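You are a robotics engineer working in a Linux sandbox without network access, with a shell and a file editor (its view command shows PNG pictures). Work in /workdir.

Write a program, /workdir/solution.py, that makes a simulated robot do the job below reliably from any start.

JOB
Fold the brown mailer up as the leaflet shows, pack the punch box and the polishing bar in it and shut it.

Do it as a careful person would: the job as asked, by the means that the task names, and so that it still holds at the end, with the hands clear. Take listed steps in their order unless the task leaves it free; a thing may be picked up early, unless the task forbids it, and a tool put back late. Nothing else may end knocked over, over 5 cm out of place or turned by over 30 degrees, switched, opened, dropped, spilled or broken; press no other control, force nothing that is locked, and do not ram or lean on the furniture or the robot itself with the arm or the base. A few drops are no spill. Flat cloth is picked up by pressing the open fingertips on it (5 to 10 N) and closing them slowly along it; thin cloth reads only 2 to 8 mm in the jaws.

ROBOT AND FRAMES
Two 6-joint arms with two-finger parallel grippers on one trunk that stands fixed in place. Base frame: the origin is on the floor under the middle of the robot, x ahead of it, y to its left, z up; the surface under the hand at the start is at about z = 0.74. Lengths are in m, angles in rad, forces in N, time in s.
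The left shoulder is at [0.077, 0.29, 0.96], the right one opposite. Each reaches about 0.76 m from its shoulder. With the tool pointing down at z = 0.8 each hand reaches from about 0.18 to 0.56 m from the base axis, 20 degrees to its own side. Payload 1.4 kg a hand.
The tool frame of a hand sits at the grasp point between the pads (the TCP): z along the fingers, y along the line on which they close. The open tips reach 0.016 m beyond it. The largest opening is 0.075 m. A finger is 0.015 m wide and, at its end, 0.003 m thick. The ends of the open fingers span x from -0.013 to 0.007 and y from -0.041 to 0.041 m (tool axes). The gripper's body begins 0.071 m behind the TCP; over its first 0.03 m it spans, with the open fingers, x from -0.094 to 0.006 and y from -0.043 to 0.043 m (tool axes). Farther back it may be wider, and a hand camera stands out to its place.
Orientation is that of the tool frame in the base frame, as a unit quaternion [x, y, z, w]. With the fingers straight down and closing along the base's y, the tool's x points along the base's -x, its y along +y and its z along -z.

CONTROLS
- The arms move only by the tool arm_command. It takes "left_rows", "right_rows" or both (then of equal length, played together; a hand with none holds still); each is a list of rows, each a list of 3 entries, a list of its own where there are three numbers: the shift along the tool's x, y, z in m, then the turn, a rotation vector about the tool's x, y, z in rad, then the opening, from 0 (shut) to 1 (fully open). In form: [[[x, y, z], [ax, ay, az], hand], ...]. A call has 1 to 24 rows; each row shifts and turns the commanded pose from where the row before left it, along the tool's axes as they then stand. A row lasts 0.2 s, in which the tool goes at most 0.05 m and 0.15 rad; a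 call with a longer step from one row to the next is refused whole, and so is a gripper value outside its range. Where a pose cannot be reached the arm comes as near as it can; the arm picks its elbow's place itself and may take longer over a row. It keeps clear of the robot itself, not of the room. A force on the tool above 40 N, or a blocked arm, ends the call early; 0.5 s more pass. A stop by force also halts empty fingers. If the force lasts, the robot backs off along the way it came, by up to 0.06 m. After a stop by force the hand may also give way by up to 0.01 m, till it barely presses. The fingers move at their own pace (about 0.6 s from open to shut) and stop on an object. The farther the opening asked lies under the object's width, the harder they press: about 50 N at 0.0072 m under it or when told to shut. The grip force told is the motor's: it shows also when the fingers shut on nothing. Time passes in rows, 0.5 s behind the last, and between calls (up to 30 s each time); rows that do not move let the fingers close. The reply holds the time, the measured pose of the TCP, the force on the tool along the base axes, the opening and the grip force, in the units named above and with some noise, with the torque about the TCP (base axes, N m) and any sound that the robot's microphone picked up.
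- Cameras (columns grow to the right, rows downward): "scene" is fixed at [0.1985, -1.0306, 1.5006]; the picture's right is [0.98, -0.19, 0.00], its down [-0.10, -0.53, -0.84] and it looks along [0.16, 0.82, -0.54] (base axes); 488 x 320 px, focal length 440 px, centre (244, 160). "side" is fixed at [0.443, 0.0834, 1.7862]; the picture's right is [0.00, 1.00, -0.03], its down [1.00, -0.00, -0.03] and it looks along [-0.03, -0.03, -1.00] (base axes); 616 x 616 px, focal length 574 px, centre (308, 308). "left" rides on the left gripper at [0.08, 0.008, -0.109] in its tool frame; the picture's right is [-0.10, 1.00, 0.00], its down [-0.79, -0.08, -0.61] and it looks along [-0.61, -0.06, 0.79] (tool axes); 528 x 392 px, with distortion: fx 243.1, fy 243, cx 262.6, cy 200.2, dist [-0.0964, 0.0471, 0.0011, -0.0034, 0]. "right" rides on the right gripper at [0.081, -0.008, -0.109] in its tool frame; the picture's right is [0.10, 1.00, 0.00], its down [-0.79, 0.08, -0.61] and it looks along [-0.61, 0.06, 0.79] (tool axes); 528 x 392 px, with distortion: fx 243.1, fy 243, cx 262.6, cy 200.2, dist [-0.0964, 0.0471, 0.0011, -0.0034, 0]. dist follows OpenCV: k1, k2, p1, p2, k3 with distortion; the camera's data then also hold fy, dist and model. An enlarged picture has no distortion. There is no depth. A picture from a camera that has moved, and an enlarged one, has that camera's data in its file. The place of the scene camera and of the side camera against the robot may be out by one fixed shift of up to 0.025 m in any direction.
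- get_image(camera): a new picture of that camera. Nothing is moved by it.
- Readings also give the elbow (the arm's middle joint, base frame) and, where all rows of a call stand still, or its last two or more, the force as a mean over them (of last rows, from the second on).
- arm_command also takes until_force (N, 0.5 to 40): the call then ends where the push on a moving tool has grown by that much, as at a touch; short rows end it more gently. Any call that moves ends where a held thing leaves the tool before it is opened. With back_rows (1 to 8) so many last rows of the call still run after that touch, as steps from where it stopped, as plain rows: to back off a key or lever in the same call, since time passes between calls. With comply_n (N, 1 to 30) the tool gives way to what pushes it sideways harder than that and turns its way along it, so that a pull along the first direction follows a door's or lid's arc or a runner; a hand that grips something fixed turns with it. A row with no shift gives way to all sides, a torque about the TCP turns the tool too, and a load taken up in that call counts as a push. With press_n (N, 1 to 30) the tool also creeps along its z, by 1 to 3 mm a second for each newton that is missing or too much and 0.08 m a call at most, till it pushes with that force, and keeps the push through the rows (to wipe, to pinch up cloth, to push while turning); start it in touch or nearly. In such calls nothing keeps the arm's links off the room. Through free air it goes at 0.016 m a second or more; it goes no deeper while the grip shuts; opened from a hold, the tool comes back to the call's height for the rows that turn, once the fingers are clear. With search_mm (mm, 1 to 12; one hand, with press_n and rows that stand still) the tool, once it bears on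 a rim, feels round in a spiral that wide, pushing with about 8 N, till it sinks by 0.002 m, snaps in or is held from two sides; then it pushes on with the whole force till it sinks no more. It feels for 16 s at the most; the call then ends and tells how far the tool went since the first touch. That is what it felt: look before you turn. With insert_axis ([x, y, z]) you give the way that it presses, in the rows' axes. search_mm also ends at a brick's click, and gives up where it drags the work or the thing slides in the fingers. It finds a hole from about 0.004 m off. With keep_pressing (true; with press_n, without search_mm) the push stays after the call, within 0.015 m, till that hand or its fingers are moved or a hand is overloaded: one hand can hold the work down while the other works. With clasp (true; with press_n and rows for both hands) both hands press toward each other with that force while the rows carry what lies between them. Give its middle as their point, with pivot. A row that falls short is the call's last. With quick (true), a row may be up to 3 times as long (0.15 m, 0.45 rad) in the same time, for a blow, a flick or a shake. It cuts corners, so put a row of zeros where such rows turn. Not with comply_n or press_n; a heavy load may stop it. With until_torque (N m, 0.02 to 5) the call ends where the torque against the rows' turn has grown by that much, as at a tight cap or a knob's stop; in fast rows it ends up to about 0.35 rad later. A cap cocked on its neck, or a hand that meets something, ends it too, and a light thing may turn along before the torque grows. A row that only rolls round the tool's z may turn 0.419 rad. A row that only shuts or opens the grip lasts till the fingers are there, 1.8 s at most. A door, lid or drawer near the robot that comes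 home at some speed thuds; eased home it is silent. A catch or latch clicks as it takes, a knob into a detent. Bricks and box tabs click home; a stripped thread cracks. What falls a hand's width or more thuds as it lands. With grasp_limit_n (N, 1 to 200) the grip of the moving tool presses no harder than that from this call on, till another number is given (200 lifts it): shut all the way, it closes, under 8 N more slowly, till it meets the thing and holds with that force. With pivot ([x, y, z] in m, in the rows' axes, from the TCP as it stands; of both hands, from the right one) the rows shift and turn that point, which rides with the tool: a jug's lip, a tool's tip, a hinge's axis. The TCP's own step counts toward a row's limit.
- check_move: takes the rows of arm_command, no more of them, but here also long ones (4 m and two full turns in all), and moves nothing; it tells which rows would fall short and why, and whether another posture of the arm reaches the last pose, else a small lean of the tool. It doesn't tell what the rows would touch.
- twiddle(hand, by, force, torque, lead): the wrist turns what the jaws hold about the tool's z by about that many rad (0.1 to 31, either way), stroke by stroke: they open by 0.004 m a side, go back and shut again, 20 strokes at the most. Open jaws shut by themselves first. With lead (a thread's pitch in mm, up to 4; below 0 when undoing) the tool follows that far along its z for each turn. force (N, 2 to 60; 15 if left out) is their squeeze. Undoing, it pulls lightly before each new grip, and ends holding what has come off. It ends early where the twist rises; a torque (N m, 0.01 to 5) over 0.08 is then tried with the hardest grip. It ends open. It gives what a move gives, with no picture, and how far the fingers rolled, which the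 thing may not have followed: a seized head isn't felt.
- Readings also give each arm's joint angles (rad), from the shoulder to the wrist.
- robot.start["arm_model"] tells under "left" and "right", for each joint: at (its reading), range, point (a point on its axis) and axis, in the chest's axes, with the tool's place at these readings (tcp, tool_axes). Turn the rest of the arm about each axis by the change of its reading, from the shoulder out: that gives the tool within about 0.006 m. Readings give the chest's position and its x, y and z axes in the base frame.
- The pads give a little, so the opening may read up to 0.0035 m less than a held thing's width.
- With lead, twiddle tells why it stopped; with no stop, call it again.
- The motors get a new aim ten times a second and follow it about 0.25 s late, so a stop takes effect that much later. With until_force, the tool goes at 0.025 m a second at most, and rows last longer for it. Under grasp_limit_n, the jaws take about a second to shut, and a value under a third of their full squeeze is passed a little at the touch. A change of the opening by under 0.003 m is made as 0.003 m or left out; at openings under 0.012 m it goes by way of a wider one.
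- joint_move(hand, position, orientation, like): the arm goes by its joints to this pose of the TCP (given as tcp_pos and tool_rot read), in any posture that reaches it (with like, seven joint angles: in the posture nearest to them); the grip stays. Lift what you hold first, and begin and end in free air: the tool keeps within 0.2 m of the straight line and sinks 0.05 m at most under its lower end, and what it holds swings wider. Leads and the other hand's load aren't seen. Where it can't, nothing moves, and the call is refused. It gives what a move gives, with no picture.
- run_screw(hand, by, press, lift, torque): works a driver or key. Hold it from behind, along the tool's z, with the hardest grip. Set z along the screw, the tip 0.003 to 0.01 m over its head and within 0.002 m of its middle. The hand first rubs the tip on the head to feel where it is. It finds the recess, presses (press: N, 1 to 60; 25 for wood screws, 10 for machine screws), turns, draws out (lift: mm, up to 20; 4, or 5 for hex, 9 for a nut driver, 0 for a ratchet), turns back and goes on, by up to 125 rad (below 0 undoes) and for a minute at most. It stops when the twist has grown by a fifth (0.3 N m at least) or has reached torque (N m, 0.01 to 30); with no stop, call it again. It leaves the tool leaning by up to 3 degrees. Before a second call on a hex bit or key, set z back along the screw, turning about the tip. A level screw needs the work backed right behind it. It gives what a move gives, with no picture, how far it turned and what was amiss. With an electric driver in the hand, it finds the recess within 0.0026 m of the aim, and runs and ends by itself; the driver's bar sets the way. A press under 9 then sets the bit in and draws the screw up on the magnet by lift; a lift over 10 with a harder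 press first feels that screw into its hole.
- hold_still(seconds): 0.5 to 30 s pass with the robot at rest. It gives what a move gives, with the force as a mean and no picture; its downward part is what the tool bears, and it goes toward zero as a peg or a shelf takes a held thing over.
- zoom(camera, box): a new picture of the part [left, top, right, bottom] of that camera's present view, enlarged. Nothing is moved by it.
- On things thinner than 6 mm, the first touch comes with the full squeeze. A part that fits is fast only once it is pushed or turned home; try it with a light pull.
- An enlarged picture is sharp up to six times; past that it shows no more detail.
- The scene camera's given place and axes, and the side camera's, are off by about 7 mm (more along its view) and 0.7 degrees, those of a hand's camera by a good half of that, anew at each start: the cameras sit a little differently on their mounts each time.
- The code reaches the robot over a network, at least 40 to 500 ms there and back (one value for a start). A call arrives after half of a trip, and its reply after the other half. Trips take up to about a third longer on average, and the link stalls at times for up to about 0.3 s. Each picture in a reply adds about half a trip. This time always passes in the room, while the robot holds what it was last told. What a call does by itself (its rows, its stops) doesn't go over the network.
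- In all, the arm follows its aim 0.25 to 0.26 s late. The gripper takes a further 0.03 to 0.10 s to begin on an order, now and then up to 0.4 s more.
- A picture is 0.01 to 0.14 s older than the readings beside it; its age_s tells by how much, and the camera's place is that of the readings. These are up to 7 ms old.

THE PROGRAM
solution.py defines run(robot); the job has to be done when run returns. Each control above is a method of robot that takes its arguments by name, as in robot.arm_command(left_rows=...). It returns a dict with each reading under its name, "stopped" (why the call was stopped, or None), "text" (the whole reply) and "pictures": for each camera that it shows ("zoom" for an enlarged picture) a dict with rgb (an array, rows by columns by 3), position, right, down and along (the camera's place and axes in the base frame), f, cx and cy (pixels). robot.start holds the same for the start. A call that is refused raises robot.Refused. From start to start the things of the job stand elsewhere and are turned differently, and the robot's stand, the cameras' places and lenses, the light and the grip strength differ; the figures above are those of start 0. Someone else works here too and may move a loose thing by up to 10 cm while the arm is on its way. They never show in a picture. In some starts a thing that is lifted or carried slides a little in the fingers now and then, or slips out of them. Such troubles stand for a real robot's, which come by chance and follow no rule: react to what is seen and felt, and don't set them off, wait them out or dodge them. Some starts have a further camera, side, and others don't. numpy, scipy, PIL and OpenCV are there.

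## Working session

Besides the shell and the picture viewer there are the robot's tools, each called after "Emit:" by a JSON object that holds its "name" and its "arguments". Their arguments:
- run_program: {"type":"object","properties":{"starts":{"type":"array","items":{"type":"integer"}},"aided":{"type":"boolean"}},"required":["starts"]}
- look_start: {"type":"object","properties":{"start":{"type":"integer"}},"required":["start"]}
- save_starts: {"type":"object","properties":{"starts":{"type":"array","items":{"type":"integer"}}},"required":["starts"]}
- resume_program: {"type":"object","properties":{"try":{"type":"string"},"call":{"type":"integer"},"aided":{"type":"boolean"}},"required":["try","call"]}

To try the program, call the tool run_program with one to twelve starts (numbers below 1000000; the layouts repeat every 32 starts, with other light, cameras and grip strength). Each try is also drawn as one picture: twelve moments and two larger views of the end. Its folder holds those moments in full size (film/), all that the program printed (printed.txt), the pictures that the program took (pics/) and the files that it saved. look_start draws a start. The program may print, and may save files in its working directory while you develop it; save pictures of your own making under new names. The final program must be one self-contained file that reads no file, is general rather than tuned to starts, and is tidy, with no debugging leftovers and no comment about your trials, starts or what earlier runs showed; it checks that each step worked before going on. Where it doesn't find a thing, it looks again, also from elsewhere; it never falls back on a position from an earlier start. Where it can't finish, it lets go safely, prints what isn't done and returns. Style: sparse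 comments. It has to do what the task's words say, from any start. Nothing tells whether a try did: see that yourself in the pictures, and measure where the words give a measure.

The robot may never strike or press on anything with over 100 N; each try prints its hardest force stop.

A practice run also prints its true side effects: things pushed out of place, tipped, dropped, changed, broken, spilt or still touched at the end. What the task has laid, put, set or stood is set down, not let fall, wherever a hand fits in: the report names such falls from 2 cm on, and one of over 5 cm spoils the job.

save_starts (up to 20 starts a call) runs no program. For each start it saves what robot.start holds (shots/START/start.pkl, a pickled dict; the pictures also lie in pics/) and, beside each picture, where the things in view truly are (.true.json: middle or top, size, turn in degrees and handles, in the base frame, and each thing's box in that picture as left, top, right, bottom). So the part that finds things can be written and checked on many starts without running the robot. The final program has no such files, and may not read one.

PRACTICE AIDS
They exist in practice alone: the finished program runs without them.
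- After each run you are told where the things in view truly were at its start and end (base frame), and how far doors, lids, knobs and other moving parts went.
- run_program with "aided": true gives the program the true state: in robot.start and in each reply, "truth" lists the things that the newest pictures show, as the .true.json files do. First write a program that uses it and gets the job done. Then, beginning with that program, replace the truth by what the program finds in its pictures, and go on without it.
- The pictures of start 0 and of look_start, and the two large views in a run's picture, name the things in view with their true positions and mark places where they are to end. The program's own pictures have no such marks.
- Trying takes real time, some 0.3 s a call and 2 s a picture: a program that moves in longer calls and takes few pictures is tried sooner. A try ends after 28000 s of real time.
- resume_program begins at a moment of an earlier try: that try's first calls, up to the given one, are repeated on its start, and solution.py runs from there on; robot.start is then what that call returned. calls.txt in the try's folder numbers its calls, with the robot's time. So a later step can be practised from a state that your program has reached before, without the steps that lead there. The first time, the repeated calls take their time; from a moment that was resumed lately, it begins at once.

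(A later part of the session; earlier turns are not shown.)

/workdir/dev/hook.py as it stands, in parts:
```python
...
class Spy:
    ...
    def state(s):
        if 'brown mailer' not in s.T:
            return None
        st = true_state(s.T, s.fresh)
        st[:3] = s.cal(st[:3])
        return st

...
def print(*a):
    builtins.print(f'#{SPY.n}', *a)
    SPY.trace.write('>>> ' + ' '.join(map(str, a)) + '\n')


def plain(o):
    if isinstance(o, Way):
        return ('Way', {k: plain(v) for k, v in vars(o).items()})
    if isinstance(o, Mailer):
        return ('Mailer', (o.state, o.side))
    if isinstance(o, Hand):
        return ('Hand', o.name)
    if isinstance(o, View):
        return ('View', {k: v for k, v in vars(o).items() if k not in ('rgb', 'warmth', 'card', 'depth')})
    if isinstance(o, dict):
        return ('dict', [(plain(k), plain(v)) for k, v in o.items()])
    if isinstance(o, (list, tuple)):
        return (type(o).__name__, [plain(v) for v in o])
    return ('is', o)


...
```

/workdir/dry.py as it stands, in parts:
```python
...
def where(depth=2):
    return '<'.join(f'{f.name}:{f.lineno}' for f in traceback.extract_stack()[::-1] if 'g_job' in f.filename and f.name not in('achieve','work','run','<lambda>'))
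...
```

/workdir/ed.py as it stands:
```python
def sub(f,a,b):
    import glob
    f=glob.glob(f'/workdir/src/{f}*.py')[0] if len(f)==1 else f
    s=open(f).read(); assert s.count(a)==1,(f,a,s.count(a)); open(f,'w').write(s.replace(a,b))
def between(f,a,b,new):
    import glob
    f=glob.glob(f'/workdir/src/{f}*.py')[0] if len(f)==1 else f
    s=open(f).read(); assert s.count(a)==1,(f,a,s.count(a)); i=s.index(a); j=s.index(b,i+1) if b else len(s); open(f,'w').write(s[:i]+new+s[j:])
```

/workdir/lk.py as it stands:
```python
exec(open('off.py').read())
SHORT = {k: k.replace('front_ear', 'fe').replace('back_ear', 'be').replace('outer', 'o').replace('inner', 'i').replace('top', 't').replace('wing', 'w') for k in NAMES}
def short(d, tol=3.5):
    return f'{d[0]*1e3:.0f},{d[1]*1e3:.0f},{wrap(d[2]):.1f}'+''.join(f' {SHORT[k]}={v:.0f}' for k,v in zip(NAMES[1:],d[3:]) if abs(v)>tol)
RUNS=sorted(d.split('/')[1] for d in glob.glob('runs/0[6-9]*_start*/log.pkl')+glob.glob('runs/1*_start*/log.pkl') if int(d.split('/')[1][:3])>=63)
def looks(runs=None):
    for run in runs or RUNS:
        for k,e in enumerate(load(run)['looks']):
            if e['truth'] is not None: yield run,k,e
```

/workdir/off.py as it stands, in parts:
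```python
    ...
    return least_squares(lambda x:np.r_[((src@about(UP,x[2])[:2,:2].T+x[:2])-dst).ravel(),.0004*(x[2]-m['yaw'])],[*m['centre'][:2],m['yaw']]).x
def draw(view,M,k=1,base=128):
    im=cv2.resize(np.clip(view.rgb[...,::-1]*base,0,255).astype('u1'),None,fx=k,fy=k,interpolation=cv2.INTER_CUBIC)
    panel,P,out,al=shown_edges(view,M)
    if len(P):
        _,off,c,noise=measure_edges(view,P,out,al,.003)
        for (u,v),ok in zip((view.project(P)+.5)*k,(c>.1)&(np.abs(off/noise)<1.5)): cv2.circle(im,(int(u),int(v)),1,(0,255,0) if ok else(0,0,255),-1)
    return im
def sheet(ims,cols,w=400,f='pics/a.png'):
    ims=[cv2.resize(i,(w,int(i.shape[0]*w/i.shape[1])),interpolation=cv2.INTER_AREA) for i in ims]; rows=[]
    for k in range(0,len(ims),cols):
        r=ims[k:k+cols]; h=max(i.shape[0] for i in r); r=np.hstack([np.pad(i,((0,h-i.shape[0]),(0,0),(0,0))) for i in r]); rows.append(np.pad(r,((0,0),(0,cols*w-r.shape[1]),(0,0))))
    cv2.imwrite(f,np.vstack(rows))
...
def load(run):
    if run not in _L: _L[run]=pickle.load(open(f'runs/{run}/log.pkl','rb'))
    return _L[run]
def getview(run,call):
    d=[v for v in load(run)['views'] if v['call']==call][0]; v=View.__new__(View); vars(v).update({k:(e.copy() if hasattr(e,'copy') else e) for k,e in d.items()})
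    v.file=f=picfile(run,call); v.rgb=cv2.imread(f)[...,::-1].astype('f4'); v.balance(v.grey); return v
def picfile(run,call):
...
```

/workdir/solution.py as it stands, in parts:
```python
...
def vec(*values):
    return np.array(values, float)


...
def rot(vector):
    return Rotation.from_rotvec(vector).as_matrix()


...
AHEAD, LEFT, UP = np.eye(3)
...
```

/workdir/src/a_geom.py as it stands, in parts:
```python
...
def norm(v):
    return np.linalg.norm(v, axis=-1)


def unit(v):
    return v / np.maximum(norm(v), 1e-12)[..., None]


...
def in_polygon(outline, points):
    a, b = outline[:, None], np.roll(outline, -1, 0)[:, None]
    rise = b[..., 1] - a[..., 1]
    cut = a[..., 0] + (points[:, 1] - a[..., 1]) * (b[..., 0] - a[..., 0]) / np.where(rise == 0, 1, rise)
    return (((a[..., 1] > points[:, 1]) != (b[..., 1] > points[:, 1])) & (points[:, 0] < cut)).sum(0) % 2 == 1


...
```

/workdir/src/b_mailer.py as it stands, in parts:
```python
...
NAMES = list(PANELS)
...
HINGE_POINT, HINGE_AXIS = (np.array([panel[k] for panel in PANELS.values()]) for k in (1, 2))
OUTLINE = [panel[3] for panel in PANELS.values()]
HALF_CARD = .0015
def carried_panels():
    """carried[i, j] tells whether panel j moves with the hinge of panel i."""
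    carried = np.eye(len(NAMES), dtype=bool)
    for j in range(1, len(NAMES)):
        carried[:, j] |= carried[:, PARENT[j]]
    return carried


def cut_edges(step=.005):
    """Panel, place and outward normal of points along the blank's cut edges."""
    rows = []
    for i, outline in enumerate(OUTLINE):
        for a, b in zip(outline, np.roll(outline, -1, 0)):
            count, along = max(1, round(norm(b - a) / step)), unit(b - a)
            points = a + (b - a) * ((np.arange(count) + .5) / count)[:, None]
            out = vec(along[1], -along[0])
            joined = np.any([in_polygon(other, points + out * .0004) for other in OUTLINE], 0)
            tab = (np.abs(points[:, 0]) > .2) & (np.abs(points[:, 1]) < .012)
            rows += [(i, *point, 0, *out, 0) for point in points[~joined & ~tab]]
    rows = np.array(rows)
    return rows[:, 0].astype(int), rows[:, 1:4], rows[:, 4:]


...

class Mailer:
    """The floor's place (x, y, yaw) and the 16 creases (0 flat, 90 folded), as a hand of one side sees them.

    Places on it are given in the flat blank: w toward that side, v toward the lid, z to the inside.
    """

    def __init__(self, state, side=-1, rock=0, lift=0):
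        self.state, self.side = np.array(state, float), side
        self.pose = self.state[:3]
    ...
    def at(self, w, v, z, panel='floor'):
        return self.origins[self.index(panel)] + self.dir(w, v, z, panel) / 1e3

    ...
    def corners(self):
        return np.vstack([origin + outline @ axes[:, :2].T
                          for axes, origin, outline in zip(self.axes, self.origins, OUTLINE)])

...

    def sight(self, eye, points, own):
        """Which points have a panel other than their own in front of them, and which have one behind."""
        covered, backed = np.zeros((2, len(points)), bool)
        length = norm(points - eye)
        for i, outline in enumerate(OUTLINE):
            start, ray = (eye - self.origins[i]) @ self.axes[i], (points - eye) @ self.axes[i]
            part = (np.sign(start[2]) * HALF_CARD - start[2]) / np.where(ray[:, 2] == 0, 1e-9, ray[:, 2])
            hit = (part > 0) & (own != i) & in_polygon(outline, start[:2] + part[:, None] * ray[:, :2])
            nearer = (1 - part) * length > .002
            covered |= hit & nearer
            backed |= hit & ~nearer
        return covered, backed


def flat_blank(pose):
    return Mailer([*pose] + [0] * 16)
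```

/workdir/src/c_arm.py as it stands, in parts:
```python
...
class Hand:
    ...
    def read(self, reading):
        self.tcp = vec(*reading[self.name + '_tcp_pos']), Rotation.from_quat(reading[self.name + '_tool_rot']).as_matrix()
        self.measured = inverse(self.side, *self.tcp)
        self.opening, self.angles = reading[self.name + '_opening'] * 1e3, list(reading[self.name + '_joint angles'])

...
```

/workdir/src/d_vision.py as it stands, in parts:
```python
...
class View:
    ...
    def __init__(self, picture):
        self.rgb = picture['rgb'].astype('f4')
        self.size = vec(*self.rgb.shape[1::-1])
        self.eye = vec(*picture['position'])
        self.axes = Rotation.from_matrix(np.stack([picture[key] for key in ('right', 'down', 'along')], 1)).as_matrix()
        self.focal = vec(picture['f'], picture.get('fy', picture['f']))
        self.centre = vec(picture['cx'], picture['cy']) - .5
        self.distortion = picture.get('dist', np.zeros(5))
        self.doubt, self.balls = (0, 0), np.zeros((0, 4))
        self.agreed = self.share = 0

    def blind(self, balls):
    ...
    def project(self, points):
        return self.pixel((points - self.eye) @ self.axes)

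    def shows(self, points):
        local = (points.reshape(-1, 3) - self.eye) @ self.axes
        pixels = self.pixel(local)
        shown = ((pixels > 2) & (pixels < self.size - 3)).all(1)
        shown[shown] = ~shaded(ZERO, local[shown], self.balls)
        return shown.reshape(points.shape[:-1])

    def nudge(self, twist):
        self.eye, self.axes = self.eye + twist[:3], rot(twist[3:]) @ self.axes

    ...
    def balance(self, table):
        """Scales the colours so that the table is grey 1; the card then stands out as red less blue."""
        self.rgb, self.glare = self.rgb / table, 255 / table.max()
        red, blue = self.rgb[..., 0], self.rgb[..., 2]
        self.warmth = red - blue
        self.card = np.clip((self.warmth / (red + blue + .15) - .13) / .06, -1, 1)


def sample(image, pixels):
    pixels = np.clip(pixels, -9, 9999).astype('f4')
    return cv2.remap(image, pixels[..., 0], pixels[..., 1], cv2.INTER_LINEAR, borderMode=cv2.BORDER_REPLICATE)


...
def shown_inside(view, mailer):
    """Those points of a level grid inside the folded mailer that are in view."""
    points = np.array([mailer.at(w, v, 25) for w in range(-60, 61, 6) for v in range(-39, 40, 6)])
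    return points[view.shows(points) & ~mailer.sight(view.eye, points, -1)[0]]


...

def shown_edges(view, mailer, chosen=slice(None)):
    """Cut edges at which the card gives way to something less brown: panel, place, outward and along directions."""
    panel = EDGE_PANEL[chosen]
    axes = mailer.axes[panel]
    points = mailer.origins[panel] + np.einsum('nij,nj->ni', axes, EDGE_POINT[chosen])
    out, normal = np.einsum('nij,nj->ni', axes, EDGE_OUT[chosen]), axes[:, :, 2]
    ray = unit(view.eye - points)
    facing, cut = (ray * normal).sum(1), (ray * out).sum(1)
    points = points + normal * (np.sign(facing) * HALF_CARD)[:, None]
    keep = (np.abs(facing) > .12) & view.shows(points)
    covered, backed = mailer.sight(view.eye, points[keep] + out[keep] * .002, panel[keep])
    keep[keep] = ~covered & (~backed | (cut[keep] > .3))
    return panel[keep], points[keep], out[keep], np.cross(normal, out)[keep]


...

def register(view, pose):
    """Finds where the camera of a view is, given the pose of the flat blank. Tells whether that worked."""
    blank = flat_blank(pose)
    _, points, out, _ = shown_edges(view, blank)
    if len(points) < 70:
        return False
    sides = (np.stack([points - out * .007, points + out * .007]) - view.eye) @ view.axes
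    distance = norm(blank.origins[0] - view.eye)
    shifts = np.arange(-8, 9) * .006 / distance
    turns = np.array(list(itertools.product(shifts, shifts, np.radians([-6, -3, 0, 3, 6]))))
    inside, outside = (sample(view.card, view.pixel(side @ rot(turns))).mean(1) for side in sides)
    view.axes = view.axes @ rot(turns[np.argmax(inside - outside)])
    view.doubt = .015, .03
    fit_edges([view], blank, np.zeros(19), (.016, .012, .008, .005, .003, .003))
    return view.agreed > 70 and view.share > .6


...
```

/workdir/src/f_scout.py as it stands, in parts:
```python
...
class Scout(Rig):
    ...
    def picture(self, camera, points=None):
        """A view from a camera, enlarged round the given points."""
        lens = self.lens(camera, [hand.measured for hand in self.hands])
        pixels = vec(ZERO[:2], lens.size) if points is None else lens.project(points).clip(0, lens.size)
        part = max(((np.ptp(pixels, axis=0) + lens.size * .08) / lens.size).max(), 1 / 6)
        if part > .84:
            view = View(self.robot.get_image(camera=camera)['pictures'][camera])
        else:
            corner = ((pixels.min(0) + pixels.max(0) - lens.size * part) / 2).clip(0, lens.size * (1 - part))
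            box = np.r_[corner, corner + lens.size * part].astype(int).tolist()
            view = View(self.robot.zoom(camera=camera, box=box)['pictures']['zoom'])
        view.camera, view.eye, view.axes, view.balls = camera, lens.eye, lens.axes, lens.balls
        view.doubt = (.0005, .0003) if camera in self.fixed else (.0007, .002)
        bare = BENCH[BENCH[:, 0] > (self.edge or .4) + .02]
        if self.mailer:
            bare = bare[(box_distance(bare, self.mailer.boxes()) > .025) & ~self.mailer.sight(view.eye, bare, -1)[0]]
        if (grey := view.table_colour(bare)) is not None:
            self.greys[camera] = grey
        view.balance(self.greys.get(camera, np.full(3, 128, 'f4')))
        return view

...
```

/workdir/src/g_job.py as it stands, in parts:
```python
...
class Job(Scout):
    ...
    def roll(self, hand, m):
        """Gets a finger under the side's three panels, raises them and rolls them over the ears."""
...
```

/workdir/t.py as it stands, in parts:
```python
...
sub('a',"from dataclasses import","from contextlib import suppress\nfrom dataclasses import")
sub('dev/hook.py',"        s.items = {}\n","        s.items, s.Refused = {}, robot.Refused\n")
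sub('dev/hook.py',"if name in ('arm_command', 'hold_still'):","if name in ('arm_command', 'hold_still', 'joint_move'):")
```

View /workdir/pics/a.png

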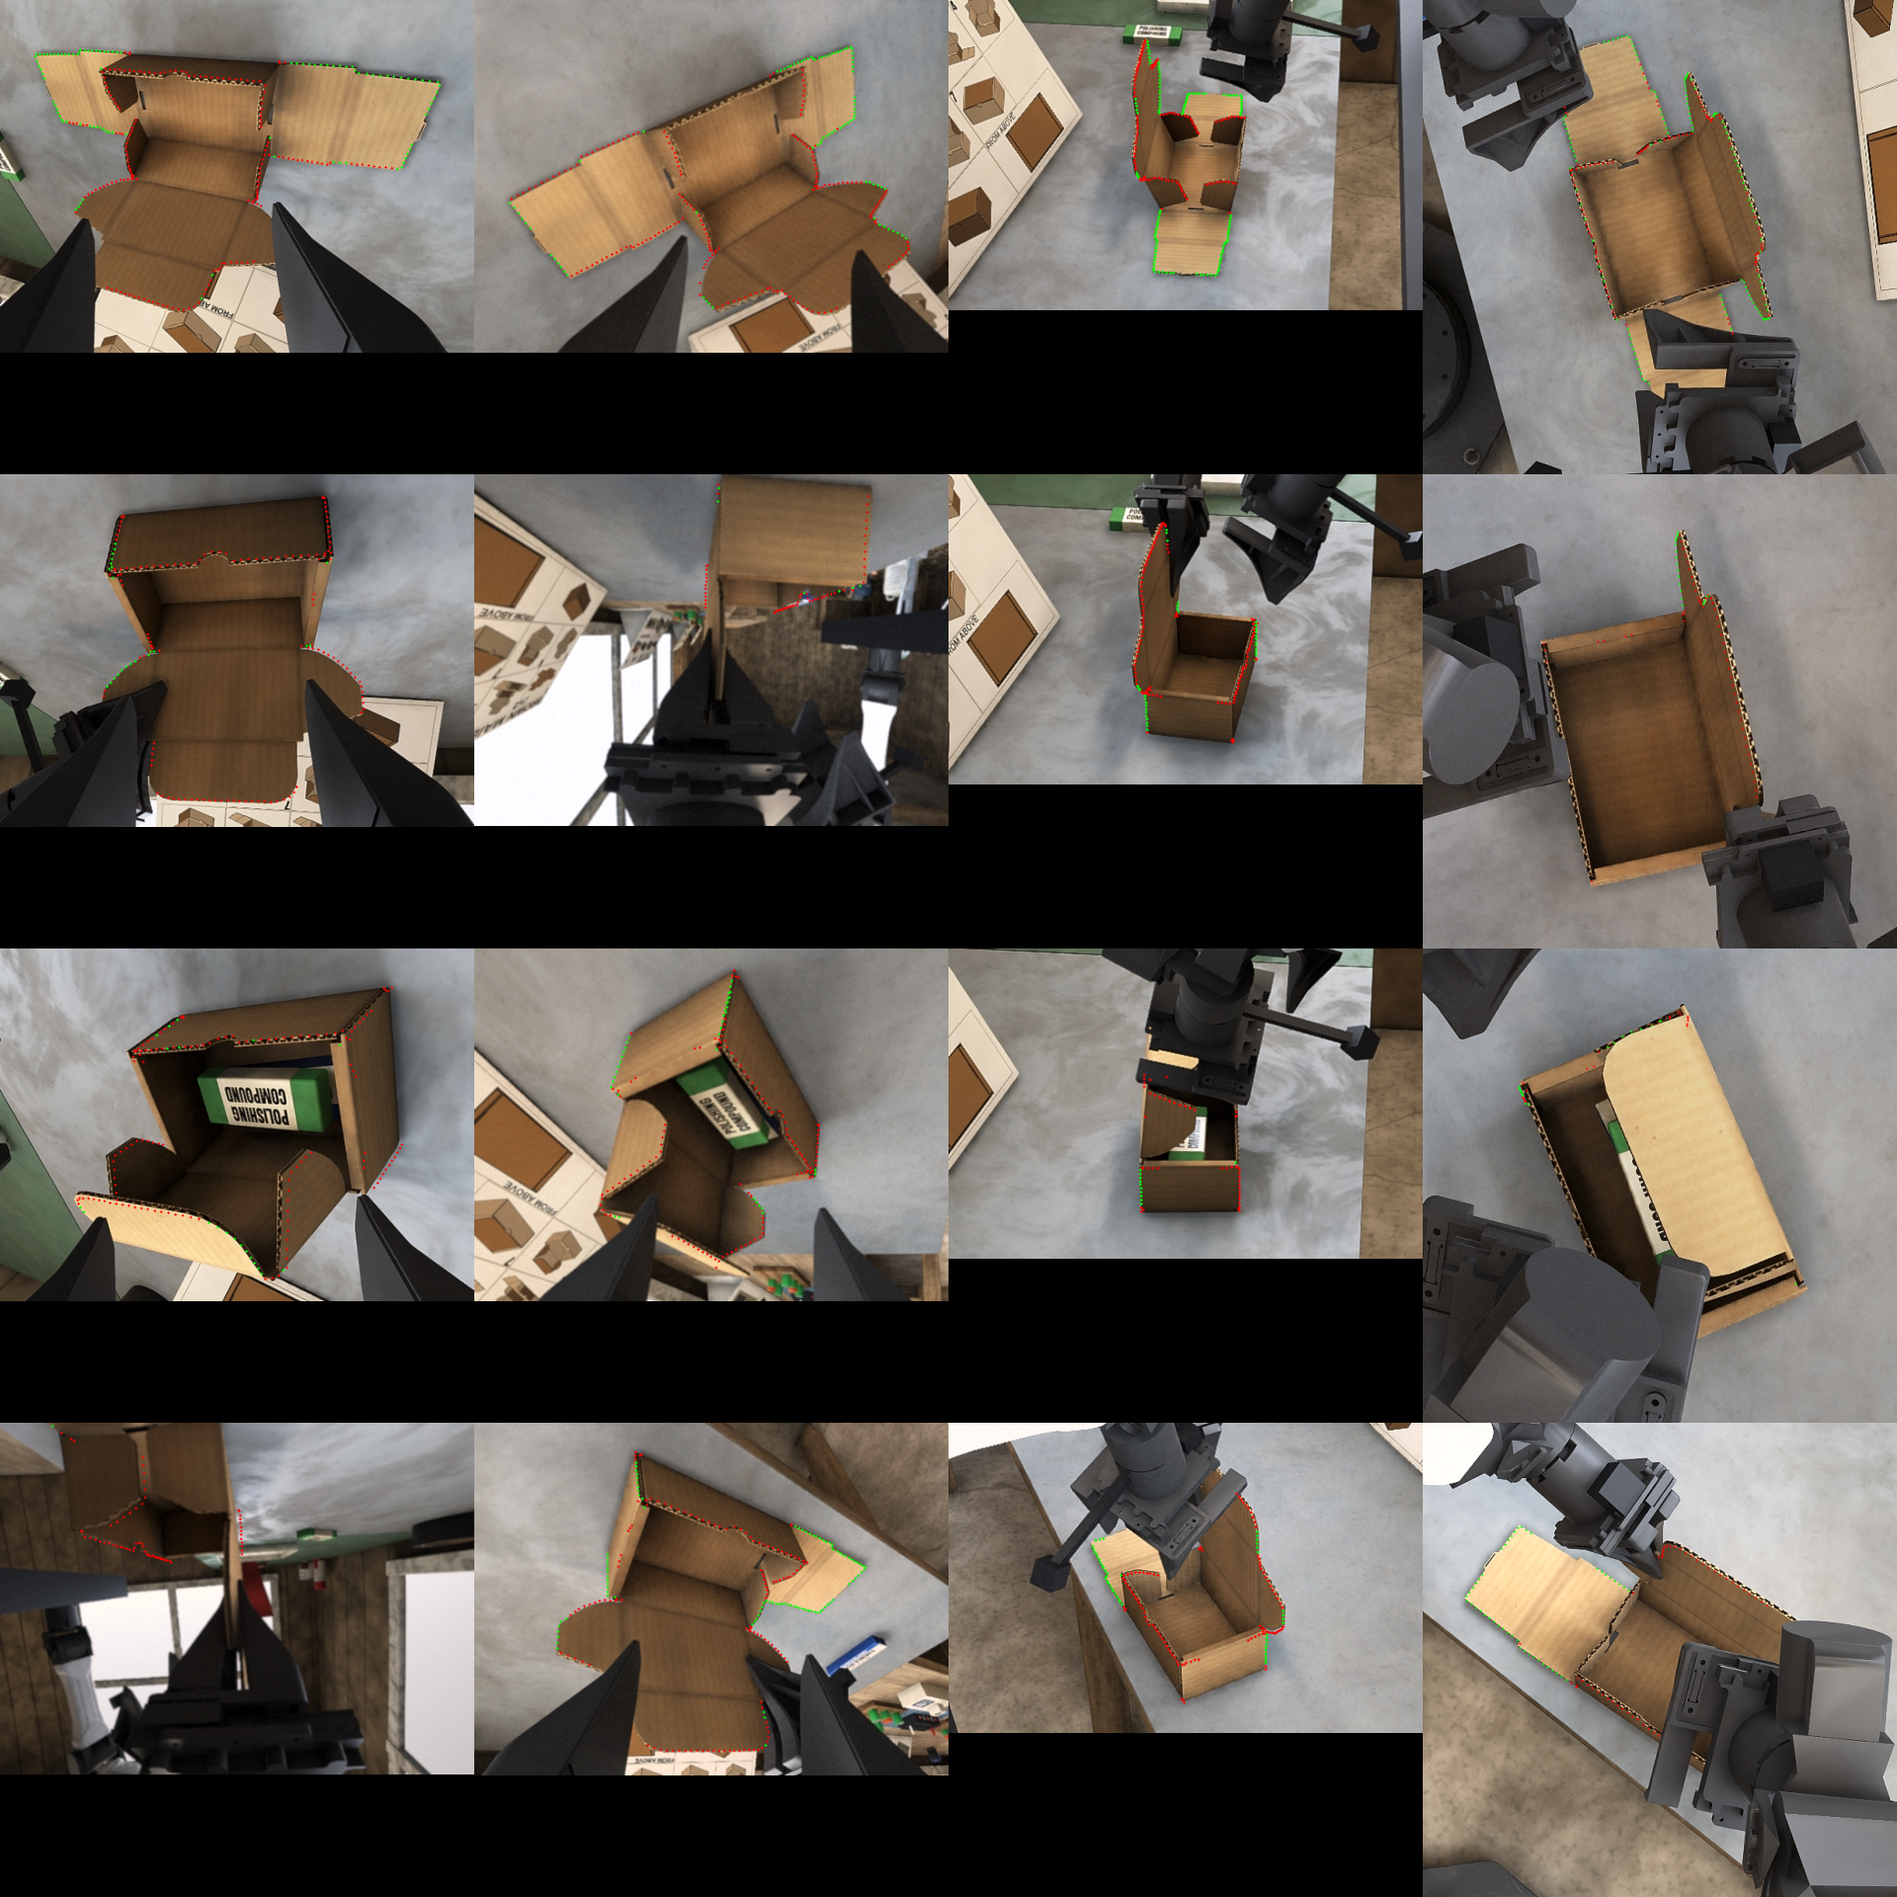

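```bash
cd /workdir && mkdir -p bak && cp -r src bak/src_before_track && python3 - <<'E'
from ed import *
between('b','def cut_edges(step=.005):','class Mailer:','''def panel_edges(step=.005):
    """For points round each panel: the panel, the crease they lie on (0 at a cut), their place and outward normal."""
    rows = []
    for i, outline in enumerate(OUTLINE):
        for a, b in zip(outline, np.roll(outline, -1, 0)):
            count, along = max(1, round(norm(b - a) / step)), unit(b - a)
            points = a + (b - a) * ((np.arange(count) + .5) / count)[:, None]
            out = vec(along[1], -along[0])
            creases = np.max([in_polygon(other, points + out * .0004) * max(i, j) for j, other in enumerate(OUTLINE)], 0)
            tab = (np.abs(points[:, 0]) > .2) & (np.abs(points[:, 1]) < .012)
            rows += [(i, crease, *point, 0, *out, 0) for crease, point in zip(creases[~tab], points[~tab])]
    rows = np.array(rows)
    return *rows[:, :2].T.astype(int), rows[:, 2:5], rows[:, 5:]


def panel_bounds():
    """For each panel, lines (a, b, c) such that a x + b y < c holds within it."""
    bounds = np.tile(vec(0, 0, 1), (len(NAMES), 8, 1))
    for lines, outline in zip(bounds, OUTLINE):
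        hull = cv2.convexHull(outline.astype('f4'))[:, 0]
        normals = unit(np.roll(hull, -1, 0) - hull)[:, ::-1] * (1, -1)
        lines[:len(hull)] = np.c_[normals, (normals * hull).sum(1)]
    return bounds


CARRIED, BOUNDS = carried_panels(), panel_bounds()
EDGE_PANEL, EDGE_CREASE, EDGE_POINT, EDGE_OUT = panel_edges()


''')
between('b','    def sight(self, eye, points, own):','def flat_blank','''    def depths(self, eye, points):
        """How far in front of each point its ray meets each panel; minus infinity where it misses."""
        start, rays = (eye - self.origins)[:, None] @ self.axes, unit(points - eye) @ self.axes
        lengths = -start[..., 2] / np.where(rays[..., 2] == 0, 1e-9, rays[..., 2])
        hits = start + lengths[..., None] * rays
        hits[..., 2] = -1
        inside = (lengths > 0) & ((BOUNDS @ np.swapaxes(hits, 1, 2)).max(1) < 0)
        return np.where(inside, norm(points - eye) - lengths, -np.inf)

    def hides(self, eye, points):
        return self.depths(eye, points).max(0) > .002


''')
sub('d',"~mailer.sight(view.eye, points, -1)[0]","~mailer.hides(view.eye, points)")
sub('f',"~self.mailer.sight(view.eye, bare, -1)[0]","~self.mailer.hides(view.eye, bare)")
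between('d','''        red, blue = self.rgb[..., 0], self.rgb[..., 2]''','def sample(','''        red, blue = self.rgb[..., 0], self.rgb[..., 2]
        self.card = np.clip(((red - blue) / np.minimum(red + blue + .15, 2.6) - .13) / .08, -1, 1)
        light = cv2.GaussianBlur(np.log(self.rgb.mean(2) + .08), (0, 0), .8)
        self.ridges = cv2.GaussianBlur(np.minimum(np.hypot(*np.gradient(light)) / .08, 1.5), (0, 0), 1.2)


''')
between('d','def shown_edges(','def register(','''def shown_edges(view, mailer):
    """The edges in view: panel, place, directions across and along them, and whether more card lies beyond."""
    sharp = np.abs(np.r_[90, mailer.state[3:]])[EDGE_CREASE] > 35
    panel = EDGE_PANEL[sharp]
    axes = mailer.axes[panel]
    points = mailer.origins[panel] + np.einsum('nij,nj->ni', axes, EDGE_POINT[sharp])
    out, normal = np.einsum('nij,nj->ni', axes, EDGE_OUT[sharp]), axes[:, :, 2]
    along, ray = np.cross(normal, out), unit(view.eye - points)
    across = np.cross(along, ray) * np.sign((ray * normal).sum(1))[:, None]
    keep = (norm(across) > .35) & view.shows(points)
    keep[keep] = ~mailer.hides(view.eye, points[keep] - out[keep] * .002)
    panel, points, across, along, normal = (part[keep] for part in (panel, points, unit(across), along, normal))
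    backed = np.isfinite(mailer.depths(view.eye, points + across * .0035).max(0, initial=-np.inf))
    rim = normal * (np.sign((normal * across).sum(1)) * HALF_CARD * ~backed)[:, None]
    return panel, points + rim, across, along, backed


def edge_profiles(view, edges, offsets):
    """How much like an edge the picture looks at offsets across each edge point, from 0 to 1."""
    _, points, across, along, backed = edges
    lines = points[:, None] + across[:, None] * offsets[..., None]
    pixels = [view.project(lines + along[:, None] * k) for k in (-.0012, .0012)]
    card, ridges = (sum(sample(image, part) for part in pixels) / 2 for image in (view.card, view.ridges))
    fall = (card[:, :-4] + card[:, 1:-3] - card[:, 3:-1] - card[:, 4:]) / 4
    return np.where(backed[:, None], ridges[:, 2:-2] * .6, fall), card


def measure_edges(view, edges, reach):
    """For each edge point: the offset at which the picture shows it (m), its contrast and the noise of the offset."""
    grain = norm(view.eye - edges[1]) / view.focal[0]
    step = np.maximum(reach / 10, grain / 2)
    profiles, _ = edge_profiles(view, edges, step[:, None] * np.arange(-13, 14))
    rows = np.arange(len(step))
    peak = 1 + np.argmax((profiles * np.exp(-.5 * (np.arange(-11, 12) / 8) ** 2))[:, 1:-1], 1)
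    before, top, after = (profiles[rows, peak + k] for k in (-1, 0, 1))
    fine = np.clip((after - before) / np.maximum(2 * (2 * top - before - after), 1e-6), -.5, .5)
    return (peak - 11 + fine) * step, top, np.hypot(np.maximum(reach / 5, grain * .6), .001 * edges[4])


def fit_edges(views, mailer, doubt, reaches, prior=None):
    """Fits the mailer and the cameras to the edges in the pictures; doubt tells how far it may be from the prior."""
    scale = np.r_[doubt, np.ravel([np.repeat(view.doubt, 3) for view in views])]
    first = (prior or mailer).state
    moved = np.r_[mailer.state - first, np.ravel([view.twist for view in views])] / np.maximum(scale, 1e-9)
    for reach in reaches:
        pivots = mailer.origins + np.einsum('nij,nj->ni', mailer.axes, HINGE_POINT)
        spins = np.einsum('nij,nj->ni', mailer.axes, np.vstack([UP, HINGE_AXIS[1:]])) * np.radians(1)
        blocks = []
        for k, view in enumerate(views):
            panel, points, across, *_ = edges = shown_edges(view, mailer)
            offset, contrast, noise = measure_edges(view, edges, reach)
            slope = np.zeros((len(panel), len(scale)))
            slope[:, :2] = across[:, :2]
            slope[:, 2:19] = (np.cross(spins, points[:, None] - pivots) * across[:, None]).sum(-1) * CARRIED.T[panel]
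            slope[:, 19 + 6 * k:25 + 6 * k] = -np.hstack([across, np.cross(points - view.eye, across)])
            blocks.append((slope / noise[:, None], offset / noise, contrast > .25, np.full(len(panel), k)))
        slope, offset, found, source = (np.concatenate(part) for part in zip(*blocks))
        scaled, change = slope * scale, np.zeros(len(scale))
        for width in (3, 2, 1.5, 1, 1):
            weight = .3 * found / (1 + ((offset - scaled @ change) / width) ** 2) ** 2
            change = np.linalg.solve(np.eye(len(scale)) + (scaled.T * weight) @ scaled, scaled.T @ (weight * offset) - moved)
        moved += change
        mailer = Mailer(first + (moved * scale)[:19], mailer.side)
        for k, view in enumerate(views):
            view.nudge((change * scale)[19 + 6 * k:25 + 6 * k])
    placed = found & (np.abs(offset - scaled @ change) < 1.5)
    for k, view in enumerate(views):
        part = slope[:, 19 + 6 * k:25 + 6 * k]
        view.information, view.agreed = (part.T * weight) @ part, (placed & (source == k)).sum()
        view.share = view.agreed / max(1, (source == k).sum())
    return mailer


def track(views, mailer, worked):
    return fit_edges(views, mailer, np.r_[.01, .01, 5, [6] * 16], (.012, .008, .005, .003, .003))


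''')
sub('d',"        self.agreed = self.share = 0\n","        self.twist, self.agreed, self.share = np.zeros(6), 0, 0\n")
sub('d',"        self.eye, self.axes = self.eye + twist[:3], rot(twist[3:]) @ self.axes","        self.eye, self.axes, self.twist = self.eye + twist[:3], rot(twist[3:]) @ self.axes, self.twist + twist")
sub('d',"    _, points, out, _ = shown_edges(view, blank)\n","    _, points, out, *_ = shown_edges(view, blank)\n")
sub('d',"    view.doubt = .015, .03\n","    view.doubt, view.twist = (.015, .03), np.zeros(6)\n")
sub('d',"    pixels = np.clip(pixels, -9, 9999).astype('f4')\n","    if not pixels.size:\n        return np.zeros(pixels.shape[:2] + image.shape[2:])\n    pixels = np.clip(pixels, -9, 9999).astype('f4')\n")
between('off.py','def draw(','def sheet(','''def draw(view,M,k=1,base=128):
    im=cv2.resize(np.clip(view.rgb[...,::-1]*base,0,255).astype('u1'),None,fx=k,fy=k,interpolation=cv2.INTER_CUBIC)
    E=shown_edges(view,M)
    if len(E[0]):
        off,c,noise=measure_edges(view,E,.003)
        for (u,v),ok,b in zip((view.project(E[1])+.5)*k,(c>.25)&(np.abs(off/noise)<1.5),E[4]): cv2.circle(im,(int(u),int(v)),1,((255,255,0) if b else (0,255,0)) if ok else((255,0,255) if b else (0,0,255)),-1)
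    return im
''')
sub('off.py',"v.file=f=picfile","v.twist=np.zeros(6); v.file=f=picfile")
sub('dev/hook.py',"('rgb', 'warmth', 'card', 'depth')","('rgb', 'ridges', 'card', 'depth')")
E
cat >> lk.py <<'E'
def lookviews(run,e,noside=False):
    V=[getview(run,c) for c in e['calls']]
    V=[v for v in V if not(v.camera in('left','right') and Mailer(e['truth']).corners().shape and norm(Mailer(e['truth']).at(0,150,0,'lid')-v.eye)<.2 and v.axes[2,2]>-.5) and not(noside and v.camera=='side')]
    for v in V: v.doubt=(.0015,.005) if v.camera in('left','right') else (.001,.001)
    return V
E
python3 - <<'E'
exec(open('/workdir/lk.py').read())
ims=[]
for run,k in (('064_start1',8),('064_start1',13),('064_start1',22),('065_start12',11)):
    e=load(run)['looks'][k]; V=lookviews(run,e); t=time.time(); M=track(V,Mailer(e['prior']),e['worked']); print(short(M.state-e['truth'],2),[f'{v.share:.2f}' for v in V],time.time()-t)
    for v in V: ims.append(draw(v,M,1,base=float(v.grey.mean())))
sheet(ims,4,480)
E
```

```text
Traceback (most recent call last):
  File "<stdin>", line 1, in <module>
  File "<string>", line 1, in <module>
  File "<string>", line 2, in <module>
  File "src/b_mailer.py", line 74, in <module>
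    CARRIED, BOUNDS = carried_panels(), panel_bounds()
                                        ~~~~~~~~~~~~^^
  File "src/b_mailer.py", line 70, in panel_bounds
    lines[:len(hull)] = np.c_[normals, (normals * hull).sum(1)]
    ~~~~~^^^^^^^^^^^^
ValueError: could not broadcast input array from shape (10,3) into shape (8,3)
```

View /workdir/pics/a.png

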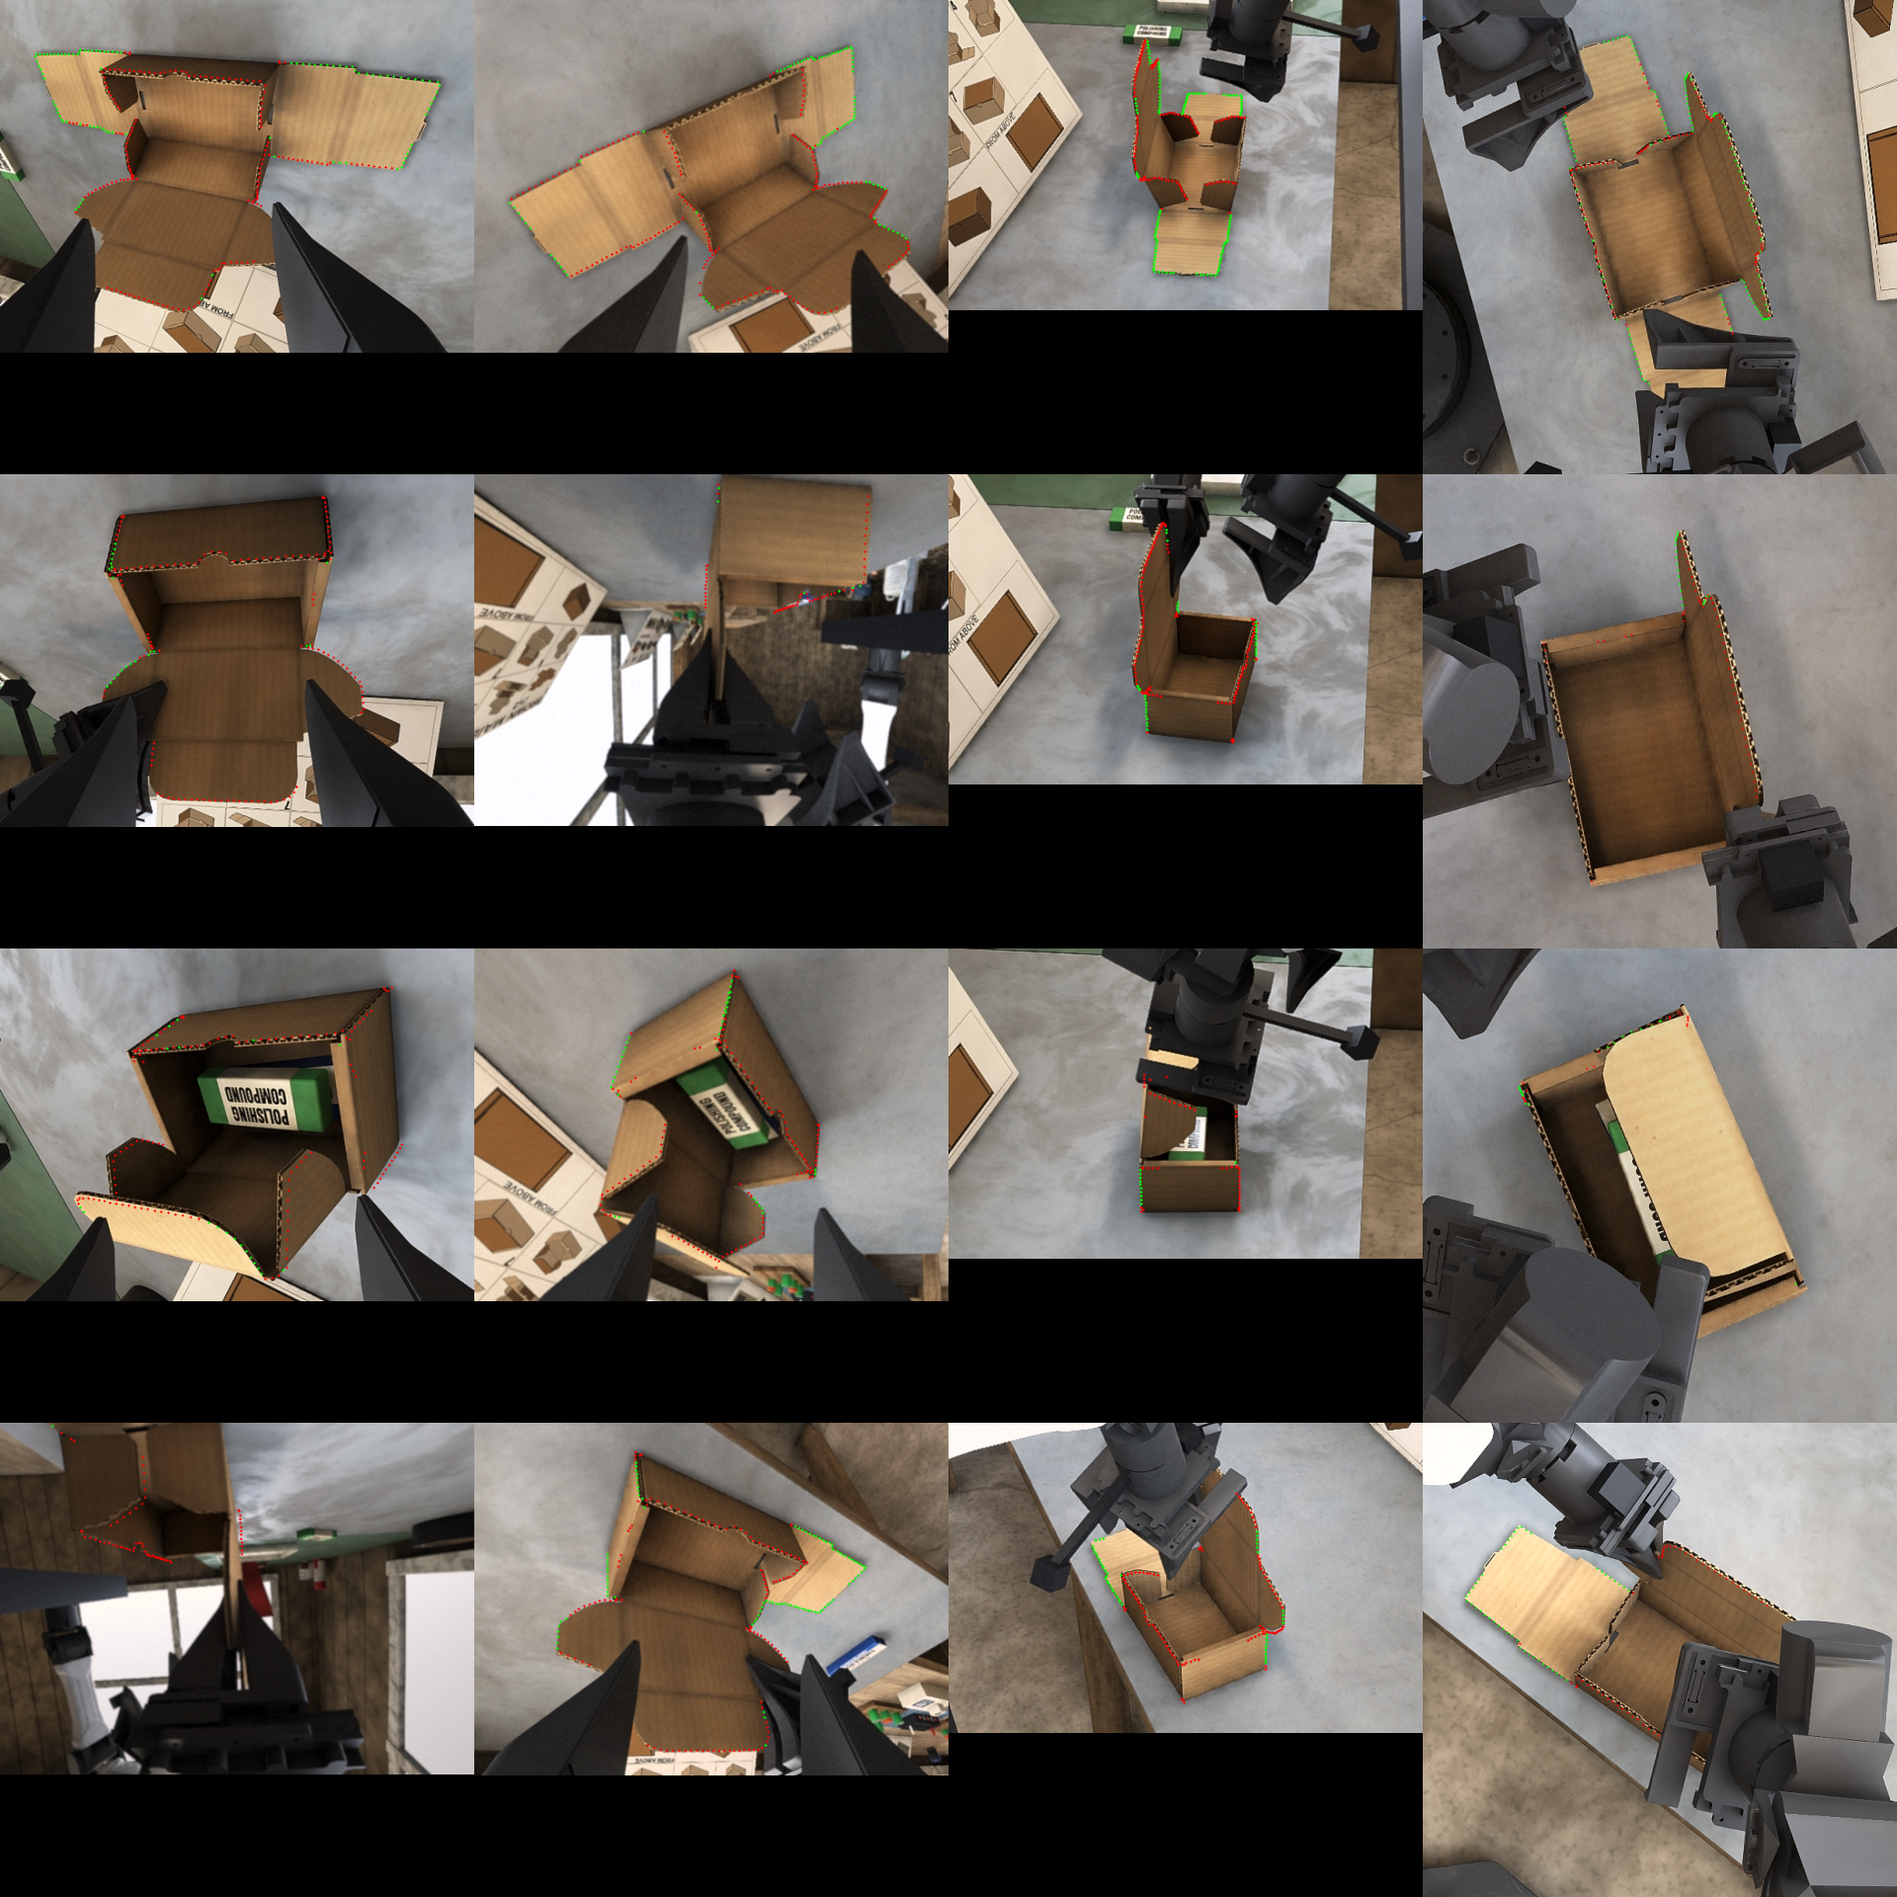

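```bash
cd /workdir && grep -n "def panel_bounds\|def depths\|def edge_profiles\|def lookviews" src/*.py lk.py && python3 - <<'E'
from ed import *
sub('b',"(len(NAMES), 8, 1)","(len(NAMES), max(map(len, OUTLINE)), 1)")
E
python3 - <<'E'
exec(open('/workdir/lk.py').read())
ims=[]
for run,k in (('064_start1',8),('064_start1',13),('064_start1',22),('065_start12',11)):
    e=load(run)['looks'][k]; V=lookviews(run,e); t=time.time(); M=track(V,Mailer(e['prior']),e['worked']); print(short(M.state-e['truth'],2),[f'{v.share:.2f}' for v in V],time.time()-t)
    for v in V: ims.append(draw(v,M,1,base=float(v.grey.mean()))[:400])
sheet(ims,4,420,'pics/b.png')
E
```

```text
src/b_mailer.py:64:def panel_bounds():
src/b_mailer.py:139:    def depths(self, eye, points):
src/d_vision.py:179:def edge_profiles(view, edges, offsets):
lk.py:10:def lookviews(run,e,noside=False):
0,-0,0.1 ['0.85', '0.83', '0.89', '0.84'] 0.07841277122497559
-0,-1,-0.0 iR=-2 feL=5 tL=-9 iL=7 ['0.87', '0.50', '0.80', '0.83'] 0.0674598217010498
1,-0,0.1 tR=-3 iR=-3 ['0.88', '0.79', '0.79', '0.78'] 0.07152462005615234
-0,1,0.2 feR=5 beR=-5 tR=-7 iR=5 feL=2 wL=-2 ['0.56', '0.88', '0.81', '0.93'] 0.06066560745239258
```

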